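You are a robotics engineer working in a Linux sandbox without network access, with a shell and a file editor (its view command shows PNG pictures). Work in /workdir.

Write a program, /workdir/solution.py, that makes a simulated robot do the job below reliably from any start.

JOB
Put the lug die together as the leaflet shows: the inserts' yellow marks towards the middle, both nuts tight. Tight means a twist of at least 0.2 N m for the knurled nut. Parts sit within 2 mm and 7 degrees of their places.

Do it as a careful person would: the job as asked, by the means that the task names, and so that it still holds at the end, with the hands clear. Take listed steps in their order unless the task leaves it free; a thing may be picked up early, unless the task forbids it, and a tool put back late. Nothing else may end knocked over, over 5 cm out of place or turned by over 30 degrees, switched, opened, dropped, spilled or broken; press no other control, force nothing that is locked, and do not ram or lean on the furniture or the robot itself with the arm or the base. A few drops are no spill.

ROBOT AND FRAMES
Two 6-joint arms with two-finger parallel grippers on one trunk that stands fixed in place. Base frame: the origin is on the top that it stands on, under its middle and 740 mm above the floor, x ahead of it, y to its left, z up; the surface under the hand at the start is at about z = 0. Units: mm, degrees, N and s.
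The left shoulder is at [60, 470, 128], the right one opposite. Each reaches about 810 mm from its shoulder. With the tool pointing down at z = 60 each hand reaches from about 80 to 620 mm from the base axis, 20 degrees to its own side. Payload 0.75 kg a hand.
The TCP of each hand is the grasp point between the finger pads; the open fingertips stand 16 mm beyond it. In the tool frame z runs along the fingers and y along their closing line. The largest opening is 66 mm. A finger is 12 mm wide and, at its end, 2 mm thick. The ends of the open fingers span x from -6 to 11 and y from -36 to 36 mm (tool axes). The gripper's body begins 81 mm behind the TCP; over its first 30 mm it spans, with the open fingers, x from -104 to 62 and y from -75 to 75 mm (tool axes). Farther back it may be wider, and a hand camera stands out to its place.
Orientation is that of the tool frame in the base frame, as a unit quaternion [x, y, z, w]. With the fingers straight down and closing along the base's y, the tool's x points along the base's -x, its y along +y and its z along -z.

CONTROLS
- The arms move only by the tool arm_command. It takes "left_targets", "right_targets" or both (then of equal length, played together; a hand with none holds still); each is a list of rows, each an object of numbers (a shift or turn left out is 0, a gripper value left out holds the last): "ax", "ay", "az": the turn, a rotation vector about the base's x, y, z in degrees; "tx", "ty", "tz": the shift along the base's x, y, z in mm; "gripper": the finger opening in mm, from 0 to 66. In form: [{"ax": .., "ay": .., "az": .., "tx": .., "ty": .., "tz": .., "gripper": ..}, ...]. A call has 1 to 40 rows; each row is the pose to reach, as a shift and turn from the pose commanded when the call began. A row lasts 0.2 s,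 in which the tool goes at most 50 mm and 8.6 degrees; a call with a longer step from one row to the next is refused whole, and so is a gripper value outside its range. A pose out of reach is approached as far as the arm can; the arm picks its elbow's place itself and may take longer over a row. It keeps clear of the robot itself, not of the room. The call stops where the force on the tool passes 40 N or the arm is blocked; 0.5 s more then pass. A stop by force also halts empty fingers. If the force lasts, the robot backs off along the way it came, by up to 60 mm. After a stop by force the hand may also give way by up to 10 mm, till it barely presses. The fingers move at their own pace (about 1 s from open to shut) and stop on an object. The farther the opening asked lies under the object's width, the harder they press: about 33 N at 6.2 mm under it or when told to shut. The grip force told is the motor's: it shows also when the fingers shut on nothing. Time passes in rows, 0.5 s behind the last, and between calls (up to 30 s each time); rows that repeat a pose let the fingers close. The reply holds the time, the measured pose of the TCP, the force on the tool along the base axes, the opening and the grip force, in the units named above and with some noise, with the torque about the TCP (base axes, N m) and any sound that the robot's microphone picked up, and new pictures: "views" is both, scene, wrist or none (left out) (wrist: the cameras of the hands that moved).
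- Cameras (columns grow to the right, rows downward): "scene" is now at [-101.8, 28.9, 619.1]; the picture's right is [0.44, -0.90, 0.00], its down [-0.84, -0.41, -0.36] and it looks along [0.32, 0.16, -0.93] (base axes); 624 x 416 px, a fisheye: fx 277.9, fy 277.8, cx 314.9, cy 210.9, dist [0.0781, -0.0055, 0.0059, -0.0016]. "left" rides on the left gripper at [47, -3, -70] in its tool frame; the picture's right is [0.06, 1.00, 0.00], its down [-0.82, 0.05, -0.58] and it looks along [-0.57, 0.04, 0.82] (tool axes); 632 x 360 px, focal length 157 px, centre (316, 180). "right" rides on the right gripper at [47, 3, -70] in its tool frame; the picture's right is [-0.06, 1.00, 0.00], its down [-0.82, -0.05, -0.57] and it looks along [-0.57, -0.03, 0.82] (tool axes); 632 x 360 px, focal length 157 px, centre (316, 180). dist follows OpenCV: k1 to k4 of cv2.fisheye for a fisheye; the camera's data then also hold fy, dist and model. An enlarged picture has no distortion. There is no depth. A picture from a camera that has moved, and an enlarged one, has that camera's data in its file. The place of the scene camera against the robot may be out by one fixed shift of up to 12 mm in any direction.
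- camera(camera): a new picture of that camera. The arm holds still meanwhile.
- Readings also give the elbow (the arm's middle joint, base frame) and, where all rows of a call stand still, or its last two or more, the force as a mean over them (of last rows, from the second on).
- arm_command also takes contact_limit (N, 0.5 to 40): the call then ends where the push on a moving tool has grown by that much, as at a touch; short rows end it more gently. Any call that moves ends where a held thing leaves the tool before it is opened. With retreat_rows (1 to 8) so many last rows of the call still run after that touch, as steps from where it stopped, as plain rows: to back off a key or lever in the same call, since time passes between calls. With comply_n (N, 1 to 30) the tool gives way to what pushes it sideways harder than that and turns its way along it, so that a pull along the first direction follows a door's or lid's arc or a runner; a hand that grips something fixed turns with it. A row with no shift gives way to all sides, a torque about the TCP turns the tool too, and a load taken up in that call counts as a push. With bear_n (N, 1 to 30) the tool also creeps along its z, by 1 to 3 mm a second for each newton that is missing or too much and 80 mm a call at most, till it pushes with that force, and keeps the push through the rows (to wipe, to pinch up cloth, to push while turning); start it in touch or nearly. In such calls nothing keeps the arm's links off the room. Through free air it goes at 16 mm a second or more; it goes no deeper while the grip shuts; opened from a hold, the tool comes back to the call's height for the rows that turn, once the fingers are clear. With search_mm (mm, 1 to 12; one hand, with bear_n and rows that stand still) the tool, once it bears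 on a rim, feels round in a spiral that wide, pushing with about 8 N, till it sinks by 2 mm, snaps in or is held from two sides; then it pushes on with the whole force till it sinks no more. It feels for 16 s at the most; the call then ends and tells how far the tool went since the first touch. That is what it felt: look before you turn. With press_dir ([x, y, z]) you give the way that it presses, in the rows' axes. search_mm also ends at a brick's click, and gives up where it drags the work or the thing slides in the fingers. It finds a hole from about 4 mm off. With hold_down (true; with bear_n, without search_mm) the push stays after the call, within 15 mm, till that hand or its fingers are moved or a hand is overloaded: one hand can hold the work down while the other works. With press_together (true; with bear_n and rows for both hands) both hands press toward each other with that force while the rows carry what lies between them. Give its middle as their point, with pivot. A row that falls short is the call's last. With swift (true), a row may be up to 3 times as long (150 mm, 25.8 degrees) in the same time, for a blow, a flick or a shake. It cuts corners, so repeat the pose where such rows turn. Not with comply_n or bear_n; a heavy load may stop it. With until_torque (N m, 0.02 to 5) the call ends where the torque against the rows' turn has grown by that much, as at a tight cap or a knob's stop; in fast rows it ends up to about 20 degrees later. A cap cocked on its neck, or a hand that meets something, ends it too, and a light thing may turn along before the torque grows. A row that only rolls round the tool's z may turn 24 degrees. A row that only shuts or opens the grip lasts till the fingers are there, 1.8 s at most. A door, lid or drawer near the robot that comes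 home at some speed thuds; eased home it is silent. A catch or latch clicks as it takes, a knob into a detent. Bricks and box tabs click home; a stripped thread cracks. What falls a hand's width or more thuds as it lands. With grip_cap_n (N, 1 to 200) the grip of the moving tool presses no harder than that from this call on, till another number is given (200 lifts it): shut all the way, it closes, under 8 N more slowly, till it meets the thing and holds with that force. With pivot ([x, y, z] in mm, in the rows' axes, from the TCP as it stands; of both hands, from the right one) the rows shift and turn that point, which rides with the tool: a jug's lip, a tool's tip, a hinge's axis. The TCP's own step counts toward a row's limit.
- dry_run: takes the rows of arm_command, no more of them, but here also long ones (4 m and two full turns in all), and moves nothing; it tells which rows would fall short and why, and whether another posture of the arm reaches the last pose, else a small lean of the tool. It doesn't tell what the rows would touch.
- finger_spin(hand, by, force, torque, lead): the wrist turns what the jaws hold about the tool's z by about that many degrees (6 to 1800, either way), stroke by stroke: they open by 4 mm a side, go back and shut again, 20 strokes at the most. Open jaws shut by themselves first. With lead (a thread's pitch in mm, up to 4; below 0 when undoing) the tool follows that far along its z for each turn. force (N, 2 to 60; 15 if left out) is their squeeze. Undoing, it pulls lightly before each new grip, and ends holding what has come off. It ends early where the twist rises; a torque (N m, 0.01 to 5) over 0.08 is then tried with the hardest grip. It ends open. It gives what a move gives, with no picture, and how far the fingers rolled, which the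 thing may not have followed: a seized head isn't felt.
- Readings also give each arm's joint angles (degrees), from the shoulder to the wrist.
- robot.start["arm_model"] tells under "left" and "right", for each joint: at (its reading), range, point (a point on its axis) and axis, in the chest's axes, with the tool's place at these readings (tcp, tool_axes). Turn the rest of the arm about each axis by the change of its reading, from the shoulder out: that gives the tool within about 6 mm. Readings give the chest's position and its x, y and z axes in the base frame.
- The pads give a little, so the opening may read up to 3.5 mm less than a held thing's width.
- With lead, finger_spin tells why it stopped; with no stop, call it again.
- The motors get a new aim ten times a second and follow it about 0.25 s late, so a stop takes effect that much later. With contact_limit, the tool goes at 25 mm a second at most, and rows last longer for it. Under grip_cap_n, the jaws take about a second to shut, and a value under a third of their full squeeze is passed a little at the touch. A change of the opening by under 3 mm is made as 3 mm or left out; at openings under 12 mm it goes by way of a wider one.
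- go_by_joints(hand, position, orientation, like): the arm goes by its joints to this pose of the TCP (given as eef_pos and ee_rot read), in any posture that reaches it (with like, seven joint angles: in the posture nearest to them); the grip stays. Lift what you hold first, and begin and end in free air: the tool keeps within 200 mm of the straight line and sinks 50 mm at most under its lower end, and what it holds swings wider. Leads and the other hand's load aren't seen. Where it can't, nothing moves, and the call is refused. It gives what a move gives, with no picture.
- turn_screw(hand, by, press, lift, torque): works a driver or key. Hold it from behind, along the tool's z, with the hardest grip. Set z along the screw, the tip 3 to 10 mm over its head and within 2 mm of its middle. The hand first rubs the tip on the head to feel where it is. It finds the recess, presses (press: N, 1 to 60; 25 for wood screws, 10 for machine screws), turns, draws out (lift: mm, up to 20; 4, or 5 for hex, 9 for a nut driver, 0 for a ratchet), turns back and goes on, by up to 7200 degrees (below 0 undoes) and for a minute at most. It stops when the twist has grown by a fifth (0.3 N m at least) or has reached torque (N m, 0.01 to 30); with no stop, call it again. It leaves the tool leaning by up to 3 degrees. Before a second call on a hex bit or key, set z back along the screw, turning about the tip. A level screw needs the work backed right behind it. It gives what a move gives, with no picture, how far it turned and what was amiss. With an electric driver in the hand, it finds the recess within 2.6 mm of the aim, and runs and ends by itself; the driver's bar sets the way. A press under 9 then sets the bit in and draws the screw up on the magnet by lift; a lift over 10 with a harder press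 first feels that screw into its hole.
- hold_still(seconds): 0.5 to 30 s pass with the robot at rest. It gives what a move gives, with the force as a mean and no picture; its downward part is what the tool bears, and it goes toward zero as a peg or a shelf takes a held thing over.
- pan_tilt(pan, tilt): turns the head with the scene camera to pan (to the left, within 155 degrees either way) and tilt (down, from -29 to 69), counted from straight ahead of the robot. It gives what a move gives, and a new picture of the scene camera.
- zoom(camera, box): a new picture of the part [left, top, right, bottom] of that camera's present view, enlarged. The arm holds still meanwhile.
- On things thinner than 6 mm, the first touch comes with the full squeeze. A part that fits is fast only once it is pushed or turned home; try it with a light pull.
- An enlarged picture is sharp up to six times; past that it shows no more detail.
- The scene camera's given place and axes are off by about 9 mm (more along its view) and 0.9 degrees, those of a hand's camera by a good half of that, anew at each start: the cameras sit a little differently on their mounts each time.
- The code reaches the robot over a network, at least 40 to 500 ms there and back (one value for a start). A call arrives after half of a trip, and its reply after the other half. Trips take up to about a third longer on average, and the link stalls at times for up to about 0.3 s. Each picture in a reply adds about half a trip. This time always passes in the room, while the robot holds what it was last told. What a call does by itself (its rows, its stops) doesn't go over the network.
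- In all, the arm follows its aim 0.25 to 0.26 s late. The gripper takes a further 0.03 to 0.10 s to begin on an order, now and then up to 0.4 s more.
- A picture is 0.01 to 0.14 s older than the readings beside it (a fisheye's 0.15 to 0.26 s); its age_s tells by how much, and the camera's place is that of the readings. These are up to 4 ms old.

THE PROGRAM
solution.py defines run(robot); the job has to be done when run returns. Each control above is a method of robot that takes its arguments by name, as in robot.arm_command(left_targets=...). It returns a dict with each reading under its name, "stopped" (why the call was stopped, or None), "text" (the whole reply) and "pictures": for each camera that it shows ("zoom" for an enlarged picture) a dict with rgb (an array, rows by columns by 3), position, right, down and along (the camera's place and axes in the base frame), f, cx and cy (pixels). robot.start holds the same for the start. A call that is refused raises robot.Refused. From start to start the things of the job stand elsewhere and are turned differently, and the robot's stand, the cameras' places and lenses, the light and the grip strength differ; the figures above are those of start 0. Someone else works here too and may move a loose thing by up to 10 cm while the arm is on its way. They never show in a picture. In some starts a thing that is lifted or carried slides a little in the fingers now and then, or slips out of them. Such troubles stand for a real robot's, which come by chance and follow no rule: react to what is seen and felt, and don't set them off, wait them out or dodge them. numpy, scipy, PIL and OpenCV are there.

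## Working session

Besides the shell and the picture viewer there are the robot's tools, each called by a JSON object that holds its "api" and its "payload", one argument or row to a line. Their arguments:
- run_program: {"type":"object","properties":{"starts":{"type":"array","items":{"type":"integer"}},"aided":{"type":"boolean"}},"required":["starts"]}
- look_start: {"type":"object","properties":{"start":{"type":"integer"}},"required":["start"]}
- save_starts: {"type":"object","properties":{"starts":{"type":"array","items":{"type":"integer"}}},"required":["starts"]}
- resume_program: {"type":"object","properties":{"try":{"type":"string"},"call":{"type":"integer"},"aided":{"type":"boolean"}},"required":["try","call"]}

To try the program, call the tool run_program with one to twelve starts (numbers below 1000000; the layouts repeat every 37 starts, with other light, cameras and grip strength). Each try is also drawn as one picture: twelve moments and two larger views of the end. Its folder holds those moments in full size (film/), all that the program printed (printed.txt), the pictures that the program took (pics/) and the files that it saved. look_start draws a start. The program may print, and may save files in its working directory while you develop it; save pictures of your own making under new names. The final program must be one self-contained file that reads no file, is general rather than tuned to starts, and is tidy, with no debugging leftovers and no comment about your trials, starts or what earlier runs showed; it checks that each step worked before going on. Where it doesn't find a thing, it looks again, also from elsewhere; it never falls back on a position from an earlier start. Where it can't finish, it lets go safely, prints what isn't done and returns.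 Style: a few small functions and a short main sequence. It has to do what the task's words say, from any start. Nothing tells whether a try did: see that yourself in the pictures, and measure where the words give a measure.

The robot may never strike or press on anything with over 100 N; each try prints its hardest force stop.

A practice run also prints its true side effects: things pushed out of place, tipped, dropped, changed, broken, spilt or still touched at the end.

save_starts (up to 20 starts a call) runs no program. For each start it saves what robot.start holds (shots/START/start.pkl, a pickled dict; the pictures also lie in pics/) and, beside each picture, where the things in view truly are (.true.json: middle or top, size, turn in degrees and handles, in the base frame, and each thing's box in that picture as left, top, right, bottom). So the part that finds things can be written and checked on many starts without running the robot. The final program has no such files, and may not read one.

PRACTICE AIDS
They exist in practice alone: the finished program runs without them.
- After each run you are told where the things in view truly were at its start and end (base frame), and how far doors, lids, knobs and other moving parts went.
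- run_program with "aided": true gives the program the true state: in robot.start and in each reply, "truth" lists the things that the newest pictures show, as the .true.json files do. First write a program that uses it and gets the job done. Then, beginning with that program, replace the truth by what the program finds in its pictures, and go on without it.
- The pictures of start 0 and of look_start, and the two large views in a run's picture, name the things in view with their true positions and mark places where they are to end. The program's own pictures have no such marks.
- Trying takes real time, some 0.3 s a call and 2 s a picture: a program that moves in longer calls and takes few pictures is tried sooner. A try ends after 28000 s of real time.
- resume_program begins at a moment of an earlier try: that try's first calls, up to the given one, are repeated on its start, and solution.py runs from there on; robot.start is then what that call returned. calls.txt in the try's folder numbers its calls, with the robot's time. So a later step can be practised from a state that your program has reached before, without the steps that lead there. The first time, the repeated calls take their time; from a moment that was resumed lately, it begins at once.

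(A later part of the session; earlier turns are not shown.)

```bash
cd /workdir && mv nt.py nu.py; rm -rf __pycache__/nt*; ls; wc -l src/*.py; cat nu.py
```

```text
__pycache__
an1.py
an2.py
an3.py
an4.py
an5.py
an6.py
an7.py
baseT.pkl
bias.py
bias2.py
cal.pkl
cs.py
dev.py
ed.py
ep.py
fr.py
fz.py
geo.py
hl.py
hp.py
hp2.py
hs.py
hv.py
hz.py
id1.py
id2.py
k1.py
k2.py
k3.py
kin.py
m1.py
m2.py
m3.py
m4.py
m5.py
m6.py
m7.py
mk.sh
mm.py
mont.py
nu.py
o1.pkl
o1.py
o2.py
o3.py
o4.py
o5.py
o_a.txt
o_b.txt
off.py
pics
pl1.py
plot.py
runs
s1.py
s2.py
s3.py
s4.py
s5.py
shots
sl.py
so.py
solution.py
src
src_023
src_024
src_028
src_031
start0
t1.py
t2.py
t3.py
t4.py
tr.py
v
vis.py
w1.py
w2.py
w3.py
wg.py
x1.py
x2.py
x3.py
x4.py
x5.py
  189 src/a_geometry.py
   96 src/b_parts.py
  256 src/c_vision.py
  289 src/d_arm.py
  508 src/e_job.py
  127 src/z_dev.py
 1465 total
from tr import *
run,a,b,side=sys.argv[1],int(sys.argv[2]),int(sys.argv[3]),sys.argv[4]
cell=load_state(sorted(glob.glob(f'runs/{run}/state*.pkl'))[-1])[0]; arm=cell.arms[side=='right']
for n,name,k,o in pickle.load(open(f'runs/{run}/log.pkl','rb')):
    if a<=n<=b and side+'_eef_pos' in o:
        arm.read(o); p=apply(arm.tool(),(0,0,TIP)); th=things(o.get('truth',[]))
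        B=[(t['centre'][:2],t['yaw'],t['tilt']) for t in th if t['name']=='die base']; N=[(t['centre'],t['yaw']) for t in th if t['name']=='knurled nut' and norm(np.array(t['centre'][:2])-p[:2])<40]
        print(n,'j5 %.0f'%arm.q[5],p.round(1),'F',o[side+'_wrist_force'],'T',o[side+'_torque'],o[side+'_finger_gap'],o[side+'_gripper_force'],B,N)
```

```bash
cd /workdir && cat src/a_geometry.py src/b_parts.py
```

```text
"""Puts the lug die together in the leaflet's order.

The head camera maps the table, each arm is calibrated by looking at a large part, and every
pick and placement is aimed by fitting edge models of the parts to the hand camera's pictures.
Units are mm and degrees; a pose is a 4 x 4 matrix, and a part's frame lies in its underside.
"""
from contextlib import suppress
from dataclasses import dataclass
from itertools import groupby, product

import cv2
import numpy as np
from numpy.linalg import inv, norm
from scipy.optimize import least_squares
from scipy.spatial.transform import Rotation


class Trouble(Exception):
    """A step did not go as intended."""


# ---------------------------------------------------------------- poses

def frame(position=(0, 0, 0), turn=(0, 0, 0)):
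    pose = np.eye(4)
    pose[:3, :3] = cv2.Rodrigues(np.radians(np.array(turn, float)))[0]
    pose[:3, 3] = position
    return pose


def at(x=0, y=0, z=0, yaw=0):
    return frame((x, y, z), (0, 0, yaw))


def twist(six):
    return frame(six[:3], six[3:])


def untwist(pose):
    return np.r_[pose[:3, 3], np.degrees(cv2.Rodrigues(pose[:3, :3].copy())[0].ravel())]


def apply(pose, points):
    return np.asarray(points, float) @ pose[:3, :3].T + pose[:3, 3]


def between(start, end):
    """Shift and turn from one pose to another, in the outer frame's axes."""
    return np.r_[end[:3, 3] - start[:3, 3], untwist(end @ inv(start))[3:]]


def shifted(pose, six):
    out = frame(turn=six[3:]) @ pose
    out[:3, 3] = pose[:3, 3] + six[:3]
    return out


def raised(pose, height):
    return at(z=height) @ pose


def beyond(vector, zone):
    """What is left of the vector outside a zone round nought."""
    return vector * max(0, 1 - zone / (norm(vector) + 1e-9))


def level(pose, z=0):
    return at(pose[0, 3], pose[1, 3], z, np.degrees(np.arctan2(pose[1, 0], pose[0, 0])))


DOWN = frame(turn=(0, 180, 0))


# ---------------------------------------------------------------- shapes

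def line(a, b, step=2.0):
    """Edge samples as rows of point and direction."""
    a, b = np.array(a, float), np.array(b, float)
    n = max(2, round(norm(b - a) / step))
    return np.c_[a + np.outer((np.arange(n) + .5) / n, b - a), np.tile((b - a) / norm(b - a), (n, 1))]


def ring(x, y, z, r):
    a = np.linspace(0, 2 * np.pi, int(16 + 2 * r), endpoint=False)
    return np.c_[x + r * np.cos(a), y + r * np.sin(a), z + 0 * a, -np.sin(a), np.cos(a), 0 * a]


def corners(z, length, width, x=0, y=0):
    return [(x + i * length / 2, y + j * width / 2, z) for i, j in ((1, 1), (-1, 1), (-1, -1), (1, -1))]


def loop(points, step=2.0):
    return np.vstack([line(points[i - 1], point, step) for i, point in enumerate(points)])


def cuboid(length, width, height):
    low, high = corners(0, length, width), corners(height, length, width)
    return np.vstack([loop(low, 4), loop(high), *map(line, low, high)])


def block(x0, x1, y0, y1, z0, z1):
    """A convex solid: planes whose rows times (x, y, z, 1) are all negative inside."""
    return np.c_[np.r_[np.eye(3), -np.eye(3)], [-x1, -y1, -z1, x0, y0, z0]]


def slab(length, width, height):
    return block(-length / 2, length / 2, -width / 2, width / 2, 0, height)


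class Shape:
    """Edges, convex solids, and upright rods given as (x, y, z0, z1, r0, r1)."""

    def __init__(self, edges=(), solids=(), rods=()):
        self.edges = np.vstack([np.zeros((0, 6)), *edges])
        self.solids, self.rods = list(solids), list(rods)

    def __add__(self, other):
        return Shape([self.edges, other.edges], self.solids + other.solids, self.rods + other.rods)

    def moved(self, pose):
        edges = np.c_[apply(pose, self.edges[:, :3]), self.edges[:, 3:] @ pose[:3, :3].T]
        rods = [(*apply(pose, (x, y, z0)), apply(pose, (x, y, z1))[2], r0, r1)
                for x, y, z0, z1, r0, r1 in self.rods]
        return Shape([edges], [planes @ inv(pose) for planes in self.solids], rods)

    def points(self):
        """Points all over the edges and rods."""
        rings = [ring(x, y, z0 + t * (z1 - z0), r0 + t * (r1 - r0))[::2] for x, y, z0, z1, r0, r1 in self.rods
                 for t in np.linspace(0, 1, int((z1 - z0) / 8) + 2)]
        return np.vstack([self.edges, *rings])[:, :3]

    def outline(self, eye):
        """The edges, and the rods' flanks as seen from the eye."""
        out = [self.edges]
        for x, y, z0, z1, r0, r1 in self.rods:
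            cos = (r0 + (r1 - r0) * (eye[2] - z0) / (z1 - z0)) / (np.hypot(eye[0] - x, eye[1] - y) + 1e-6)
            for side in (1, -1) if abs(cos) < .97 else ():
                a = np.arctan2(eye[1] - y, eye[0] - x) + side * np.arccos(cos)
                out.append(line((x + r0 * np.cos(a), y + r0 * np.sin(a), z0),
                                (x + r1 * np.cos(a), y + r1 * np.sin(a), z1), 1.5))
        return np.vstack(out)

    def hides(self, points, eye, slack=.2):
        rays = eye - points + 1e-7
        hidden = np.zeros(len(points), bool)
        for planes in self.solids:
            rate = rays @ planes[:, :3].T
            t = -(points @ planes[:, :3].T + planes[:, 3] + slack) / rate
            hidden |= np.where(rate < 0, t, 0).max(1) < np.where(rate > 0, t, 1).min(1)
        for x, y, z0, z1, r0, r1 in self.rods:
            a, b = (z0 + slack - points[:, 2]) / rays[:, 2], (z1 - slack - points[:, 2]) / rays[:, 2]
            first, last = np.maximum(np.minimum(a, b), 0), np.minimum(np.maximum(a, b), 1)
            off = points[:, :2] - (x, y)
            t = np.clip(-(off * rays[:, :2]).sum(1) / (rays[:, :2] ** 2).sum(1), first, last)
            radius = r0 + (r1 - r0) * (points[:, 2] + t * rays[:, 2] - z0) / (z1 - z0) - slack
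            hidden |= (first < last) & (norm(off + t[:, None] * rays[:, :2], axis=1) < radius)
        return hidden

    def distance(self, points):
        """About how near the points come to the solids; negative inside."""
        return min((points @ planes[:, :3].T + planes[:, 3]).max(1).min(initial=99) for planes in self.solids)


def plate(length, width, height, *edges, rods=()):
    return Shape([cuboid(length, width, height), *edges], [slab(length, width, height)], rods)


def turned(*steps, rings=()):
    """A round part from (z0, z1, r0, r1) sections and (z, r) rims."""
    return Shape([ring(0, 0, z, r) for z, r in rings], rods=[(0, 0, *step) for step in steps])


TIP, PAD = 15.5, 3.0  # the fingertips' z and the pads' middle x, in the tool frame


def fingers(gap, margin=0.0):
    solids = []
    for s in (1, -1):
        planes = np.array([(0, -s, 0, gap / 2), (0, s, .43, -gap / 2 - 1.5 - .43 * TIP), (0, s, 0, -gap / 2 - 25),
                           (1, 0, .2, -8.5 - .2 * TIP), (-1, 0, .36, -2.5 - .36 * TIP), (0, 0, 1, -TIP), (0, 0, -1, -85)])
        solids.append(planes / norm(planes[:, :3], axis=1, keepdims=True) - (0, 0, 0, margin))
    return Shape(solids=solids)


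PALM = Shape(solids=[block(-36, 34, -60, 60, -85, -48), block(-28, 28, -75, 75, -112, -80),
                     block(28, 62, -14, 14, -100, -66), block(-104, -28, -32, 32, -150, -103),
                     block(-36, 36, -36, 36, -240, -110)])


# ---------------------------------------------------------------- the parts

BOTH = (1, -1)
PIN_PLACES = [(26.5 * i, 13 * j) for i, j in product(BOTH, BOTH)]
BASE_TOP, POCKET = 17.0, 7.0
GREY, DARK, BRASS, BLUE = (.33, 1.1), (.2, .75), (1.3, 9), (-9, -.18)
ROUND, HALF_TURN, ONE_WAY = range(0, 360, 15), (0, 180), (0,)


@dataclass
class Kind:
    shape: Shape
    turns: tuple          # turns about z that leave it the same
    face: tuple = None    # length, width and height of the face by which it is found on the mat
    tone: tuple = None    # that face's range of log red/blue, counted from the mat's
    count: int = 1
    width: float = 0      # between the fingers
    tips: float = 0       # height of the fingertips over its underside when held
    mass: float = 0       # kg


def base_shape():
    uprights = [(s * x, s * y, top, r, tip) for s in BOTH for x, y, top, r, tip in
                ((63, 0, 86, 3.95, 3.1), (40.5, 0, 51, 2.9, 2.2), (63, 18, 25.5, 2.4, 1.45))]
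    return plate(180, 85, BASE_TOP, *[ring(x, y, top, tip) for x, y, top, _, tip in uprights],
                 rods=[(x, y, BASE_TOP, top - 1.2, r, r) for x, y, top, r, _ in uprights])


def holder_shape():
    edges = [cuboid(150, 54, 14), loop(corners(14, 86, 43)), *[ring(63 * s, 0, 14, 4.4) for s in BOTH],
             *[ring(x, y, POCKET, 2.7) for x, y in PIN_PLACES]]
    return Shape(edges, [slab(150, 54, POCKET), block(43, 75, -27, 27, 0, 14), block(-75, -43, -27, 27, 0, 14),
                         block(-75, 75, 21.5, 27, 0, 14), block(-75, 75, -27, -21.5, 0, 14)])


def insert_shape():
    edges = [cuboid(31.65, 40.65, 16), ring(0, 13, 16, 2.6), ring(0, -13, 13, 2.6), ring(0, 4.4, 13, 2.85),
             loop(corners(16, 12, 29.6, 0, -3.8)), loop(corners(16, 6.2, 12.4, 11.8, 9.3), 1)]
    return Shape(edges, [slab(32, 41, 13), block(6, 16, -20.5, 20.5, 0, 16), block(-16, -6, -20.5, 20.5, 0, 16)])


KINDS = {
    'die base': Kind(base_shape(), HALF_TURN, (180, 85, BASE_TOP), GREY),
    'pin stand': Kind(plate(135, 75, 14, *[ring(-49.5 + 33 * i, 20, 14, 4.6) for i in range(4)],
                            *[ring(-49.5 + 33 * i, -20, 14, 2.9) for i in range(2)], ring(35, -20, 14, 4.5)),
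                      ONE_WAY, (135, 75, 14), GREY),
    'holder plate': Kind(holder_shape(), HALF_TURN, (150, 54, 14), GREY, 1, 54, 2, .67),
    'ejector plate': Kind(plate(99.75, 49.75, 10, *[ring(40.5 * s, 0, 10, 3.3) for s in BOTH],
                                *[ring(x, y, 10, 4.4) for x, y in PIN_PLACES]),
                          HALF_TURN, (100, 50, 10), BRASS, 1, 50, 1.5, .4),
    'washer rest': Kind(plate(100, 40, 4.7, rods=[(25 * s, 0, 4.7, 14, 5, 5) for s in BOTH]),
                        HALF_TURN, (100, 40, 4), GREY),
    'insert': Kind(insert_shape(), ONE_WAY, (32, 41, 16), (.33, 9), 2, 41, 9, .15),
    'rail': Kind(plate(21.45, 55.45, 34, ring(0, 0, 34, 4.4), *[ring(0, 18 * s, 34, 2.9) for s in BOTH]),
                 HALF_TURN, (22, 56, 34), DARK, 2, 56, 16, .3),
    'runner block': Kind(plate(19.75, 40.75, 16, ring(0, 0, 16, 4.4)), HALF_TURN, (20, 41, 16), BRASS, 1, 41, 9, .1),
    'nut': Kind(turned((0, 12, 8, 8), (12, 22, 13.6, 13.6), rings=[(22, 13.85), (22, 4.3), (12, 13.85)]),
                ROUND, (27, 27, 22), BRASS, 2, 27, 11),
    'spring': Kind(turned((1, 22, 6, 6), rings=[(22.5, 6.1), (22.5, 3.6), (1, 6.1)]),
                   ROUND, (12, 12, 20), BLUE, 2, 12, 14.5),
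    'sprue cone': Kind(turned(rings=[(30.6, 2)]), ROUND, (4, 4, 30), (.3, 1.1), 1, 12, 11),
    'ejector pin': Kind(turned((0, 3, 4, 4), (3, 50, 2, 2), rings=[(3, 4), (0, 4), (51, 1.35)]), ROUND, width=4, tips=24),
    'core pin': Kind(turned((1, 5, 2.3, 2.3), (18, 23, 2.3, 2.3), rings=[(24, 1.7), (.8, 2.3)]), ROUND, width=5, tips=15),
    'washer': Kind(turned((0, 2, 8.95, 8.95), rings=[(2, 8.95), (2, 4.5)]), ROUND, width=17.5, tips=-4),
}
STOCK = {
    'pin stand': [('ejector pin', at(-49.5 + 33 * i, 20, 6)) for i in range(4)]
    + [('core pin', at(-49.5 + 33 * i, -20, 5)) for i in range(2)],
    'washer rest': [('washer', at(25 * s, 0, 14)) for s in BOTH],
}
LEAFLET = Shape([line((.51 * z, -210, z), (.51 * z, 210, z), 8) for z in range(0, 266, 12)])
LEAFLET_RIM = Shape([loop([(0, -210, 0), (0, 210, 0), (135, 210, 265), (135, -210, 265)], 4)])
POLE_FOOT = Shape([ring(6, 0, 4, 53.5)])
POLE = POLE_FOOT + Shape([ring(6, 0, 45, 50), *[ring(6 - .2 * z, 0, z, 28) for z in range(50, 400, 12)]])
ARM_FOOT = Shape([ring(0, 0, 0, 112), ring(0, 0, 20, 112), *[ring(0, 0, z, 80)[::3] for z in range(30, 190, 15)]])
WALL = Shape([line((0, -600, z), (0, 600, z), 20) for z in range(60, 330, 20)])
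LEFT_WALL, BEHIND_LEAFLET = 572, 195  # the bench stands in a corner
ROBOT = [POLE, *[ARM_FOOT.moved(at(60, 470 * s)) for s in BOTH]]


class Thing:
    """A part on the mat, or in a host, in whose frame its place is then given."""

    def __init__(self, name, place, host=None):
        self.name, self.kind, self.place, self.host = name, KINDS[name], place, host
        self.guests = [Thing(guest, pose, self) for guest, pose in STOCK.get(name, ())]

    @property
    def pose(self):
        return self.host.pose @ self.place if self.host else self.place

    @property
    def shape(self):
        return sum((guest.kind.shape.moved(guest.place) for guest in self.guests), self.kind.shape)
```

```bash
cd /workdir && cat src/c_vision.py
```

```text
# ---------------------------------------------------------------- fitting shapes to pictures

def camera_pose(picture):
    pose = frame(picture['position'])
    u, _, v = np.linalg.svd(np.c_[picture['right'], picture['down'], picture['along']])
    pose[:3, :3] = u @ v
    return pose


class View:
    """A pinhole picture, its camera's pose, and the (shape, pose) pairs that may block the sight."""

    def __init__(self, picture, pose, blockers=()):
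        self.rgb, self.f, self.pose, self.blockers = picture['rgb'], picture['f'], pose, list(blockers)
        self.centre = np.array([picture['cx'], picture['cy']]) - .5
        self.gradients = {}

    def project(self, points):
        local = apply(inv(self.pose), points)
        return local[..., :2] / np.maximum(local[..., 2:], 1e-3) * self.f + self.centre

    def ray(self, pixel):
        ray = self.pose[:3, :3] @ np.r_[(pixel - self.centre) / self.f, 1]
        return ray / norm(ray)

    def ground(self, pixel, z):
        ray = self.ray(pixel)
        return self.pose[:3, 3] + ray * (z - self.pose[2, 3]) / ray[2]

    def contrast(self, pixels, normals, blur):
        """Edge strength across each normal, at a row of pixels for each."""
        if blur not in self.gradients:
            image = cv2.GaussianBlur(np.log(self.rgb.astype('f4') + 30), (0, 0), blur)
            self.gradients[blur] = [cv2.Sobel(image, cv2.CV_32F, *d, scale=5 * blur) for d in ((1, 0), (0, 1))]
        gx, gy = (cv2.remap(g, pixels.astype('f4'), None, cv2.INTER_LINEAR) for g in self.gradients[blur])
        nx, ny = normals.T.astype('f4')[..., None, None]
        return np.maximum(norm(gx * nx + gy * ny, axis=2) - .7 * norm(gx * ny - gy * nx, axis=2), 0)

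    def visible(self, shape, pose):
        """The shape's edge points that show, with their pixels and the edges' normals there."""
        eye = self.pose[:3, 3]
        edges = shape.outline(apply(inv(pose), eye))
        pixels = self.project(apply(pose, edges[:, :3]))
        keep = ((pixels > 3) & (pixels < np.array(self.rgb.shape[1::-1]) - 4)).all(1)
        for other, place in [(shape, pose), *self.blockers]:
            keep[keep] = ~other.hides(apply(inv(place) @ pose, edges[keep, :3]), apply(inv(place), eye))
        edges, pixels = edges[keep], pixels[keep]
        along = self.project(apply(pose, edges[:, :3] + .1 * edges[:, 3:])) - pixels
        return edges[:, :3], pixels, along[:, ::-1] * (1, -1) / (norm(along, axis=1, keepdims=True) + 1e-9)

    def nearest_edges(self, pixels, normals, reach):
        """For each pixel, the offset along its normal to an edge of the picture, and a weight."""
        t = np.linspace(-reach, reach, 2 * int(min(reach * 1.5, 20)) + 1)
        g = self.contrast(pixels[:, None] + t[:, None] * normals[:, None], normals, 1.0 if reach < 7 else 1.5)
        peak = (g[:, 1:-1] >= g[:, :-2]) & (g[:, 1:-1] > g[:, 2:])
        k = np.argmax(peak * g[:, 1:-1] / (g[:, 1:-1] + 2.5) * np.exp(-1.5 * (t[1:-1] / reach) ** 2), 1)
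        i = np.arange(len(k))
        a, b, c = g[i, k], g[i, k + 1], g[i, k + 2]
        offset = t[k + 1] + (t[1] - t[0]) * np.clip((a - c) / np.minimum(2 * (a - 2 * b + c), -1e-6), -.5, .5)
        return offset, peak[i, k] * np.clip((b - .4) / 2, 0, 1)

    def sweep(self, shape, pose, reach, yaws=(0,)):
        """Slides the shape over the picture by up to reach mm; gives the pose that meets most edges."""
        eye = self.pose[:3, 3]
        span = reach * self.f / apply(inv(self.pose), pose[:3, 3])[2]
        blur = max(1.5, round(span / 16))
        slides = np.array(list(product(np.arange(-span, span + .1, blur), repeat=2)))
        slides = slides[norm(slides, axis=1) <= span]
        best, found = -1, pose
        for yaw in yaws:
            _, pixels, normals = self.visible(shape, pose @ at(yaw=yaw))
            if len(pixels) < 5:
                continue
            thin = slice(None, None, max(1, len(pixels) // 150))
            g = self.contrast(pixels[thin, None] + slides, normals[thin], blur)
            score = (g / (g + 2.5)).mean(0) * (1 - .15 * (norm(slides, axis=1) / span) ** 2)
            if score.max() > best:
                middle = pixels.mean(0)
                swing = np.degrees(np.cross(self.ray(middle), self.ray(middle + slides[score.argmax()])))
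                best, found = score.max(), frame(eye, swing) @ frame(-eye) @ pose @ at(yaw=yaw)
        return found

    def fit(self, shape, prior, sigma, reach=0, yaws=(0,)):
        """The shape's pose near a prior (sigma: its doubt in the shape's axes), and the share of edges met."""
        pose = self.sweep(shape, prior, reach, yaws) if reach else prior
        belief = np.diag(1 / np.square(sigma))
        grain = max(1, self.f / norm(pose[:3, 3] - self.pose[:3, 3]) / 4.5)
        for span in np.array([12, 8, 6, 4, 3, 3]) * grain:
            points, pixels, normals = self.visible(shape, pose)
            if len(points) < 5:
                return prior, 0.0
            offset, weight = self.nearest_edges(pixels, normals, span)
            slope = np.stack([((self.project(apply(pose @ twist(d * .01), points)) - pixels) * normals).sum(1) * 100
                              for d in np.eye(6)], 1)
            pull, step = belief @ untwist(inv(pose) @ prior), np.zeros(6)
            for scale in (span / 2, span / 3, span / 4, span / 4):
                w = weight / (1 + ((offset - slope @ step) / max(scale, .8 * grain)) ** 2) / max(2.5, span / 2 / grain) ** 2
                step = np.linalg.solve(slope.T @ (slope * w[:, None]) + belief, slope.T @ (w * offset) + pull)
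            pose = pose @ twist(step)
        return pose, np.mean(weight * (np.abs(offset - slope @ step) < 1.5 * grain))

    def find(self, shape, prior, sigma, reach, enough):
        """Fits from guesses scattered round the prior until enough of the edges are met."""
        scatter, best = np.random.default_rng(0), (prior, 0.0)
        for attempt in range(12):
            guess = prior @ twist(scatter.normal(size=6) * sigma * .5 * (attempt > 0))
            pose, _ = self.fit(shape, guess, sigma, reach, np.linspace(-.6, .6, 3) * sigma[5])
            best = max(best, self.fit(shape, pose, sigma, 3), key=lambda fit: fit[1])
            if best[1] > enough:
                break
        return best


# ---------------------------------------------------------------- mapping the table with the head camera

MAP_SCALE, MAP_FAR, MAP_NEAR, MAP_SIDE = 1.5, 660, -120, 500
ON_MAT = (20, 20, .05, .02, .02, 10)


def fisheye_pixel(picture, point):
    local = apply(inv(camera_pose(picture)), point)
    angle = np.arctan2(norm(local[:2]), local[2])
    angle *= 1 + sum(k * angle ** (2 * i + 2) for i, k in enumerate(picture['dist']))
    return np.array([picture['cx'], picture['cy']]) + picture['f'] * angle * local[:2] / norm(local[:2])


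def photograph_table(robot, pan):
    """Enlarged pictures of the head camera, joined into one that looks straight down."""
    whole = robot.pan_tilt(pan=pan, tilt=64)['pictures']['scene']
    tiles, size = [], np.array(whole['rgb'].shape[1::-1])
    for x, y in product((20, 230, 480), (-340, -110, 110, 350)):
        u, v = np.clip(fisheye_pixel(whole, (x, y, 0)), 53, size - 53).astype(int).tolist()
        tiles.append(robot.zoom(camera='scene', box=[u - 53, v - 53, u + 53, v + 53])['pictures']['zoom'])
    return join_tiles(tiles)


def join_tiles(tiles):
    x, y, z = tiles[0]['position']
    rgb = np.zeros((int((MAP_FAR - MAP_NEAR) * MAP_SCALE), int(2 * MAP_SIDE * MAP_SCALE), 3), 'u1')
    view = View(dict(rgb=rgb, f=z * MAP_SCALE, cx=(MAP_SIDE - y) * MAP_SCALE, cy=(MAP_FAR - x) * MAP_SCALE),
                at(x, y, z, 90) @ DOWN)
    square = corners(0, 300, 300, 250)
    for tile in tiles:
        source = View(tile, camera_pose(tile))
        warp = cv2.getPerspectiveTransform(source.project(square).astype('f4'), view.project(square).astype('f4'))
        cv2.warpPerspective(tile['rgb'], warp, rgb.shape[1::-1], rgb, cv2.INTER_LINEAR, cv2.BORDER_TRANSPARENT)
    return view


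def warmth_of(view):
    """Log of red over blue, counted from the mat's."""
    logs = np.log(cv2.GaussianBlur(view.rgb.astype('f4'), (0, 0), 1) + 8)
    warmth = logs[..., 0] - logs[..., 2]
    return (warmth - np.median(warmth[::8, ::8])) * view.rgb.any(2)


def blank(warmth, view, shape, pose, margin=2):
    hull = cv2.convexHull(view.project(apply(pose, shape.points())).astype('i4'))
    cv2.fillConvexPoly(warmth, hull, 0)
    cv2.polylines(warmth, [hull], True, 0, int(2 * margin * MAP_SCALE))


def find_leaflet(view, warmth):
    """The pose of the leaflet's foot: the near side of the one patch that is wider than any part."""
    wide = cv2.morphologyEx((warmth > .3).astype('u1'), cv2.MORPH_OPEN, np.ones((160, 160), 'u1'))
    wide[view.project((200, 0, 0))[1].astype(int):] = 0
    hull = cv2.approxPolyDP(cv2.convexHull(cv2.findNonZero(wide)), 8, True)[:, 0] if wide.any() else []
    points = [view.ground(pixel, 0) for pixel in hull]
    sides = [sorted((points[i - 1], b), key=lambda p: p[1]) for i, b in enumerate(points) if norm(points[i - 1] - b) > 300]
    if not sides:
        raise Trouble('the leaflet is not in sight')
    a, b = min(sides, key=lambda side: side[0][0] + side[1][0])
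    guess = at(*(a + b) / 2, np.degrees(np.arctan2(a[0] - b[0], b[1] - a[1])))
    return level(view.fit(LEAFLET_RIM, guess, (20, 60, .05, .02, .02, 5), 70, range(-4, 5, 2))[0])


def likely_places(view, warmth, kind):
    """Poses, best first, at which a patch of the kind's size and colour shows."""
    length, width, z = kind.face
    shrink = int(np.clip(width / 8, 1, 4))
    scale = view.f / (view.pose[2, 3] - z) / shrink
    patch = cv2.resize(((warmth > kind.tone[0]) & (warmth < kind.tone[1])).astype('f4'), None,
                       fx=1 / shrink, fy=1 / shrink, interpolation=cv2.INTER_AREA)
    half = int((np.hypot(length, width) / 2 + 6 + length / 25) * scale)
    v, u = np.mgrid[-half:half + 1, -half:half + 1] / scale
    yaws = [0] if kind.turns is ROUND else range(0, 180, 6)
    scores = []
    for a in np.radians(yaws):
        out = np.hypot(u, v) - width / 2 if kind.turns is ROUND else np.maximum(
            np.abs(v * np.cos(a) + u * np.sin(a)) - length / 2, np.abs(u * np.cos(a) - v * np.sin(a)) - width / 2)
        inside, around = out < 0, np.abs(out - 3.5 - length / 25) < 2
        scores.append(cv2.filter2D(patch, -1, (inside / inside.sum() - around / around.sum()).astype('f4')))
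    best, which = np.max(scores, 0), np.argmax(scores, 0)
    for _ in range(kind.count + 4):
        _, score, _, (u, v) = cv2.minMaxLoc(best)
        if score < .5:
            return
        yield at(*view.ground((np.array([u, v]) + .5) * shrink - .5, z)[:2], 0, yaws[which[v, u]]), score
        cv2.circle(best, (u, v), int(max(width, 14) * .8 * scale), 0, -1)


def find_parts(view, warmth, name, count):
    """Up to count parts of this kind; what is found is blanked out of the warmth picture."""
    kind, fits, found = KINDS[name], [], []
    yaws = (0,) if kind.turns is ROUND else (-4, -2, 0, 2, 4)
    for guess, score in likely_places(view, warmth, kind):
        for flip in (0, 180) if kind.turns is ONE_WAY else (0,):
            pose, met = view.fit(kind.shape, guess @ at(yaw=flip), ON_MAT, 3 + kind.face[0] / 10, yaws)
            fits.append((score + met, met, level(pose)))
    fits.sort(key=lambda fit: -fit[0])
    for total, met, pose in fits:
        apart = all(norm(pose[:3, 3] - thing.pose[:3, 3]) > max(kind.face[1], 10) for thing in found)
        if total > 1.42 and met > .55 and apart and len(found) < count:
            found.append(Thing(name, pose))
            blank(warmth, view, found[-1].shape, pose)
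    return found


def head_camera_error(view, things):
    """The correction that puts the large parts flat on the mat and the pole's foot at the origin."""
    large = [thing for thing in things if thing.kind.face[0] >= 100]
    spots = np.array([view.fit(thing.kind.shape, thing.pose, (20, 20, 20, 1, 1, 5))[0][:3, 3] for thing in large])
    rows = np.r_[np.c_[spots[:, :2], np.ones(len(spots))], np.diag([80, 80, .1])]
    slope_x, slope_y, height = np.linalg.lstsq(rows, np.r_[spots[:, 2], 0, 0, 0], rcond=None)[0]
    flatten = frame((0, 0, -height), np.degrees([-slope_y, slope_x, 0]))
    foot, met = view.fit(POLE_FOOT, inv(flatten), ON_MAT, 30)
    return frame(-apply(flatten, foot[:3, 3]) * (1, 1, 0) * (met > .4)) @ flatten


def follow_die(view, warmth, die):
    """Finds the partly built die again, near where it was."""
    for reach, yaws in ((4, (0,)), (110, range(-24, 25, 4))):
        pose, _ = view.fit(die.shape, die.pose, ON_MAT, reach, yaws)
        pose, met = view.fit(die.shape, pose, ON_MAT, 8, (-2, 0, 2))
        if met > .5:
            die.place = level(pose)
            blank(warmth, view, die.shape, die.pose)
            return die
    raise Trouble('the die is not in sight')


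def read_table(view, wanted, die=None):
    """The leaflet's pose and the things on the mat; wanted tells how many of each kind to look for."""
    warmth = warmth_of(view)
    leaflet = find_leaflet(view, warmth)
    wall = cv2.morphologyEx((warmth > .3).astype('u1'), cv2.MORPH_OPEN, np.ones((1, 400), 'u1'))
    warmth[wall > 0] = 0
    blank(warmth, view, LEAFLET, leaflet, 6)
    for shape in ROBOT:
        blank(warmth, view, shape, at(), 4)
    things = [follow_die(view, warmth, die)] if die else []
    for name, count in wanted.items():
        things += find_parts(view, warmth, name, count) if count > 0 else []
    return leaflet, things
```

```bash
cd /workdir && cat src/d_arm.py
```

```text
# ---------------------------------------------------------------- an arm

JOINTS = [0, 1, 3, 4, 5, 6]
PLAY = np.array([.09, .85, .33, .06, .14, .08])   # how far a joint's aim must lead before the joint slides
SAG = np.array([0, -1.5, -.38, 0, 0, 0])          # aim less reading, at rest
ERROR_DOUBT = np.array([3] * 6 + [4] * 3 + [.6] * 3 + [8, 8, .5])
ROW = ('tx', 'ty', 'tz', 'ax', 'ay', 'az')
CRUISE = 115                                      # height that clears everything on the mat
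EASY, STRAINED = 13.5, 14.1                       # N m on the shoulder; beyond them it can't lift


class Arm:
    """Kinematics with fitted errors (joint offsets, camera mount, foot), and moves that allow for friction."""

    def __init__(self, robot, side):
        self.robot, self.side, self.sign = robot, side, 1 if side == 'left' else -1
        model, chest = robot.start['arm_model'][side], np.array(robot.start['chest position'])
        self.zero, self.limits, self.axes = (np.array(model[key])[JOINTS] for key in ('at', 'range', 'axis'))
        self.axes /= norm(self.axes, axis=1, keepdims=True)
        self.pivots = np.array(model['point'])[JOINTS] + chest
        self.home = frame(model['tcp'] + chest, Rotation.from_matrix(np.array(model['tool_axes']).T).as_rotvec(degrees=True))
        self.error, self.load, self.q = np.zeros(15), None, self.zero
        self.read(robot.start)
        self.mount = inv(self.links(self.q)[-1]) @ camera_pose(robot.start['pictures'][side])

    def links(self, q):
        """The motion of each link from the model's posture, and last the tool's pose as it is read."""
        out = [np.eye(4)]
        for axis, pivot, angle in zip(self.axes, self.pivots, q - self.zero):
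            turn = frame(turn=axis * angle)
            turn[:3, 3] = pivot - turn[:3, :3] @ pivot
            out.append(out[-1] @ turn)
        return out[1:] + [out[-1] @ self.home]

    def solve(self, pose, q):
        for _ in range(25):
            *links, tool = self.links(q)
            axes = np.array([link[:3, :3] @ axis for link, axis in zip(links, self.axes)])
            levers = tool[:3, 3] - [apply(link, pivot) for link, pivot in zip(links, self.pivots)]
            step = np.linalg.solve(np.r_[np.radians(np.cross(axes, levers)).T, axes.T], between(tool, pose))
            q = q + step * min(1, 25 / (np.abs(step).max() + 1e-9))
            if np.abs(step).max() < .02:
                return q
        raise Trouble('a pose is out of reach')

    def tool(self, q=None, error=None):
        """The true pose of the tool at these joint readings."""
        q, error = self.q if q is None else q, self.error if error is None else error
        return frame(error[12:]) @ self.links(q + error[:6])[-1]

    def eye(self, q, error=None):
        error = self.error if error is None else error
        return self.tool(q, error) @ self.mount @ twist(error[6:12])

    def stretch(self, pose):
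        """From the shoulder to the wrist."""
        return apply(pose, (0, 0, -200)) - self.error[12:] - self.pivots[1]

    def joints(self, pose, near=None):
        """The readings at which the tool truly has this pose."""
        if near is None:
            x, y, _ = self.stretch(pose)
            bearing, yaw = np.degrees(np.arctan2([y, -pose[0, 1]], [x, pose[1, 1]]))
            near = np.array([-self.sign * bearing, 15, 80, 0, 85, self.sign * ((yaw - bearing + 180) % 360 - 180)])
        return self.solve(frame(-self.error[12:]) @ pose, near + self.error[:6]) - self.error[:6]

    def elbow_room(self, q):
        """How much farther the back of the upper arm may lean towards the left wall."""
        bearing, lean = np.radians(q[:2] * (-self.sign, 1))
        return LEFT_WALL - 36 - self.pivots[1, 1] - 300 * np.sin(lean) * np.sin(bearing)

    def strain(self, q, mass):
        """The torque that the arm's weight and a load put on the shoulder."""
        *links, tool = self.links(q + self.error[:6])
        elbow, wrist, hand = (np.array([apply(links[1], self.pivots[2]), *apply(tool, [(0, 0, -200), (PAD, 0, 11)])])
                              - self.pivots[1])[:, :2]
        return .00981 * (.95 * elbow + 1.3 * wrist + (.45 + mass) * hand) @ wrist / norm(wrist)

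    def slack(self, pose):
        """By how much the pose is within reach and the joints' ranges; negative if it is not."""
        spare = 601 - norm(self.stretch(pose))
        if spare < 0:
            return spare
        try:
            q = self.joints(pose)
        except Trouble:
            return -1
        return min(spare, (q - self.limits[:, 0]).min() - 7, (self.limits[:, 1] - q).min() - 7, q[4] - 15, self.elbow_room(q))

    def body(self, gap=None):
        """The hand with what it holds, in the tool frame."""
        hand = PALM + fingers(self.gap if gap is None else gap)
        return hand + self.load[0].kind.shape.moved(self.load[1]) if self.load else hand

    @property
    def mass(self):
        return self.load[0].kind.mass if self.load else 0

    def read(self, reply):
        turn = Rotation.from_quat(reply[self.side + '_ee_rot']).as_rotvec(degrees=True)
        self.q = self.solve(frame(reply[self.side + '_eef_pos'], turn), np.array(reply[self.side + '_joint angles'])[JOINTS])
        self.gap, self.aim = reply[self.side + '_finger_gap'], self.q + SAG
        self.torque, self.upthrust = abs(reply[self.side + '_torque'][2]), reply[self.side + '_wrist_force'][2]

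    def grips(self, part):
        return abs(self.gap + .8 - part.kind.width) < 2.7

    def send(self, aims, touching=False, **row):
        """Plays joint aims. A touching move keeps its shortfall as a push; a free one counts it as sag."""
        while aims:
            start = self.links(self.aim)[-1]
            steps = [between(start, self.links(aim)[-1]) for aim in aims[:40]]
            count = next((k for k, step in enumerate(steps) if norm(step[3:]) > 110), len(steps))
            rows = [dict(zip(ROW, step.tolist()), **row) for step in steps[:count]]
            reply = self.robot.arm_command(**{self.side + '_targets': rows})
            self.read(reply)
            if reply['stopped']:
                self.aim = self.q
                raise Trouble(f"the {self.side} arm was stopped: {reply['stopped']}")
            if touching or aims[count:]:
                self.aim = aims[count - 1]
            aims = aims[count:]

    def follow(self, path, touching=False, **row):
        """Moves through joint postures, leading each joint by its play and relaxing it at the end."""
        aims, last = [self.aim], self.q
        for q in path:
            aim = q + SAG + PLAY * np.clip((q - last) / .05, -1, 1)
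            change = between(self.links(aims[-1])[-1], self.links(aim)[-1])
            swing = max(norm(change[:3]) / 36, norm(change[3:]) / 7, np.abs(aim - aims[-1]).max() / 7.5,
                        np.abs(aim - aims[-1])[:3].max() / (2.2 if self.load else 3.5))
            aims += list(np.linspace(aims[-1], aim, int(swing) + 2)[1:])
            last = q
        self.send(aims[1:] + [aims[-1], last + SAG], touching, **row)

    def straight(self, start, end, q):
        change = between(start, end)
        path = [q]
        for share in np.linspace(0, 1, int(norm(change[:3]) / 15) + 2)[1:]:
            path.append(self.joints(shifted(start, change * share), path[-1]))
        return path[1:]

    def move(self, goal, touching=False, **row):
        self.follow(self.straight(self.tool(), goal, self.q), touching, **row)

    def nudge(self, *steps):
        """Shifts and turns the aim a little, with no allowance for friction."""
        start = self.tool(self.aim)
        self.send([self.joints(shifted(start, np.r_[step, 0, 0, 0][:6]), self.aim) for step in (*steps, steps[-1])], True)

    def miss(self, goal):
        """Where the load, or the fingertips, are against the goal."""
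        point = self.load[1][:3, 3] if self.load else (PAD, 0, TIP)
        return apply(self.tool(), point) - apply(goal, point)

    def pressing(self, usual=0):
        """How much harder the hand bears down than in a free descent, whose usual reading may be given."""
        return self.upthrust - np.clip(usual, *np.array([4, 7]) - 9.81 * self.mass)

    def sink(self, goal, floor=0, gates=(0,)):
        """Steers down to floor mm over the goal, slowly through the gates, or until held up; gives the height."""
        asked, trail, touches = 0, [], 0
        while True:
            *off, height = self.miss(goal)
            trail.append((asked, height, self.upthrust))
            stall = asked - min(then for then, was, _ in trail if was - height < 1)
            pressing = self.pressing(np.median(trail, 0)[2]) if asked else 0
            touches = touches + 1 if pressing > 4.5 else 0
            if height < floor + .5 or touches > 1 or pressing > 10 or stall > 13:
                return height
            over = next((height - gate for gate in gates if height - gate > -2), 99)
            step = min(max(1, min(over / 2.2, height - floor)), 8 if height > gates[0] else 4)
            if touches or 0 < over < 4 and norm(off) > .65:
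                step = .4
            turn = between(self.tool(), goal)[3:]
            aside = -.55 * beyond(np.array(off), .5 * (over == 99))
            self.nudge(np.r_[aside, -step, .5 * beyond(turn[:2], .8), .5 * beyond(turn[2:], .2)])
            asked += step

    def rub(self, radius):
        """Leads the load to and fro in a rosette, pressing lightly, so that it drops into its holes."""
        phase = np.linspace(0, np.pi, 37)[1:]
        swing, ease = radius * np.sin(8 * phase), max(0, self.pressing() - 5) / 2.2
        self.nudge(*np.c_[swing * np.cos(phase), swing * np.sin(phase), ease + 0 * phase,
                          0 * phase, 0 * phase, np.sin(5 * phase)])

    def grip(self, gap):
        aim = self.aim
        self.send([aim] * 3, True, gripper=float(gap))

    def roll(self, end, pace=23, **limit):
        """Turns the last joint alone to this angle; tells whether the turn was stopped."""
        turn = self.links(self.aim)[5][:3, :3] @ self.axes[5] * (end - self.q[5])
        shares = np.linspace(0, 1, int(norm(turn) / pace) + 2)[1:]
        rows = [dict(zip(ROW[3:], (turn * share).tolist())) for share in [*shares, 1]]
        aim, reply = self.aim, self.robot.arm_command(**{self.side + '_targets': rows}, **limit)
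        self.read(reply)
        if not reply['stopped']:
            self.aim[:5] = aim[:5]
        return reply['stopped']

    def drawn_in(self, pose, reach, strain=np.inf):
        """The pose, shifted towards or away from the shoulder as far as reach, strain and the wall demand."""
        x, y, z = self.stretch(pose)
        outward = np.array([x, y, 0]) / np.hypot(x, y)
        pose = frame(outward * min(0, np.sqrt(reach ** 2 - z ** 2) - np.hypot(x, y))) @ pose
        while self.strain(self.joints(pose), self.mass) > strain:
            pose = frame(outward * -5) @ pose
        while self.elbow_room(self.joints(pose)) < 0:
            pose = frame(outward * 5) @ pose
        return pose

    def lift(self, height):
        self.move(self.drawn_in(raised(self.tool(), height), 600))

    def aloft(self, pose):
        lowest = apply(pose, self.load[1][:3, 3] if self.load else (0, 0, TIP))[2]
        return self.drawn_in(raised(pose, max(0, CRUISE - lowest)), 555 if self.load else 585, EASY)

    def heave(self):
        """Lifts a load that is too far out for the shoulder: by the elbow first, then tucked in under the wrist."""
        start, path, bend, tuck = self.tool(), [self.q], 0, 0
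        while path[-1][4] < 112:
            if bend < 30 and norm(self.stretch(self.tool(path[-1]))) < 592:
                bend += 3
            elif bend and self.strain(path[-1], self.mass) > STRAINED:
                tuck += 4
            else:
                break
            up = self.tool(self.q - (0, 0, bend, 0, 0, 0))
            wrist = apply(up, (0, 0, -200))
            path.append(self.joints(frame(wrist, between(up, start)[3:] * (1 + tuck / bend)) @ frame(-wrist) @ up, path[-1]))
        self.follow(path[1:] + [path[-1] - (0, 7, 0, 0, 0, 0), self.joints(self.aloft(start))])

    def travel(self, goal, fixtures, **row):
        """Up, across and down to the goal; across by way of an open place if the fixtures are in the way."""
        self.move(self.aloft(self.tool()))
        start, end = self.q, self.joints(self.aloft(goal))
        hub = self.joints(at(260, 220 * self.sign, 170) @ DOWN)[:5]

        def path(*stops):
            postures = np.vstack([np.linspace(a, b, 9)[1:] for a, b in zip([start, *stops], stops)])
            return [self.joints(self.aloft(self.tool(q)), q) for q in postures]

        def room(postures):
            return min(8, *(self.body(66).distance(apply(inv(self.tool(q)), fixtures)) for q in postures))

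        route = path(end)
        if room(route) < 8:
            route = max(route, path(np.r_[hub, start[5]], np.r_[hub, end[5]], end), key=room)
        self.follow(route, **row)
        self.move(goal)

    def sight(self, q):
        """What the camera would show at these readings, with the hand and its load in the way."""
        blockers = [(fingers(self.gap, .6), self.tool(q))]
        if self.load:
            blockers.append((self.load[0].kind.shape, self.tool(q) @ self.load[1]))
        return View(self.robot.start['pictures'][self.side], self.eye(q), blockers)

    def look(self, points, margin):
        """A picture enlarged to the points and a margin in mm round them."""
        sight = self.sight(self.q)
        pixels = sight.project(points)
        size = np.array(sight.rgb.shape[1::-1])
        pad = margin * sight.f / np.median(apply(inv(sight.pose), points)[:, 2])
        low, high = np.clip(pixels.min(0) - pad, 0, size), np.clip(pixels.max(0) + pad, 0, size)
        half = size / 2 * np.clip(((high - low) / size).max(), 1 / 6, 1)
        middle = np.clip((low + high) / 2, half, size - half)
        box = np.r_[middle - half, middle + half].round().astype(int).tolist()
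        picture = self.robot.zoom(camera=self.side, box=box)['pictures']['zoom']
        return View(picture, sight.pose, sight.blockers)

    def misfit(self, error, sightings, pose):
        """How far the error model is from explaining (readings, pose in the camera) of one thing."""
        offs = [untwist(inv(pose) @ self.eye(q, error) @ seen) / (.25, .25, .35, .15, .15, .1) for q, seen in sightings]
        return np.r_[np.ravel(offs), error / ERROR_DOUBT]

    def learn(self, sightings, pose):
        self.error = least_squares(self.misfit, self.error, args=(sightings, pose), loss='soft_l1', f_scale=2).x

    def insight(self, q):
        """What a sighting from this posture tells about the errors, as an information matrix."""
        sightings = [(q, frame((0, 0, 190)))]
        pose = self.eye(q) @ sightings[0][1]
        slope = np.array([self.misfit(self.error + d * .01, sightings, pose)[:6] * 100 for d in np.eye(15)])
        return slope @ slope.T
```

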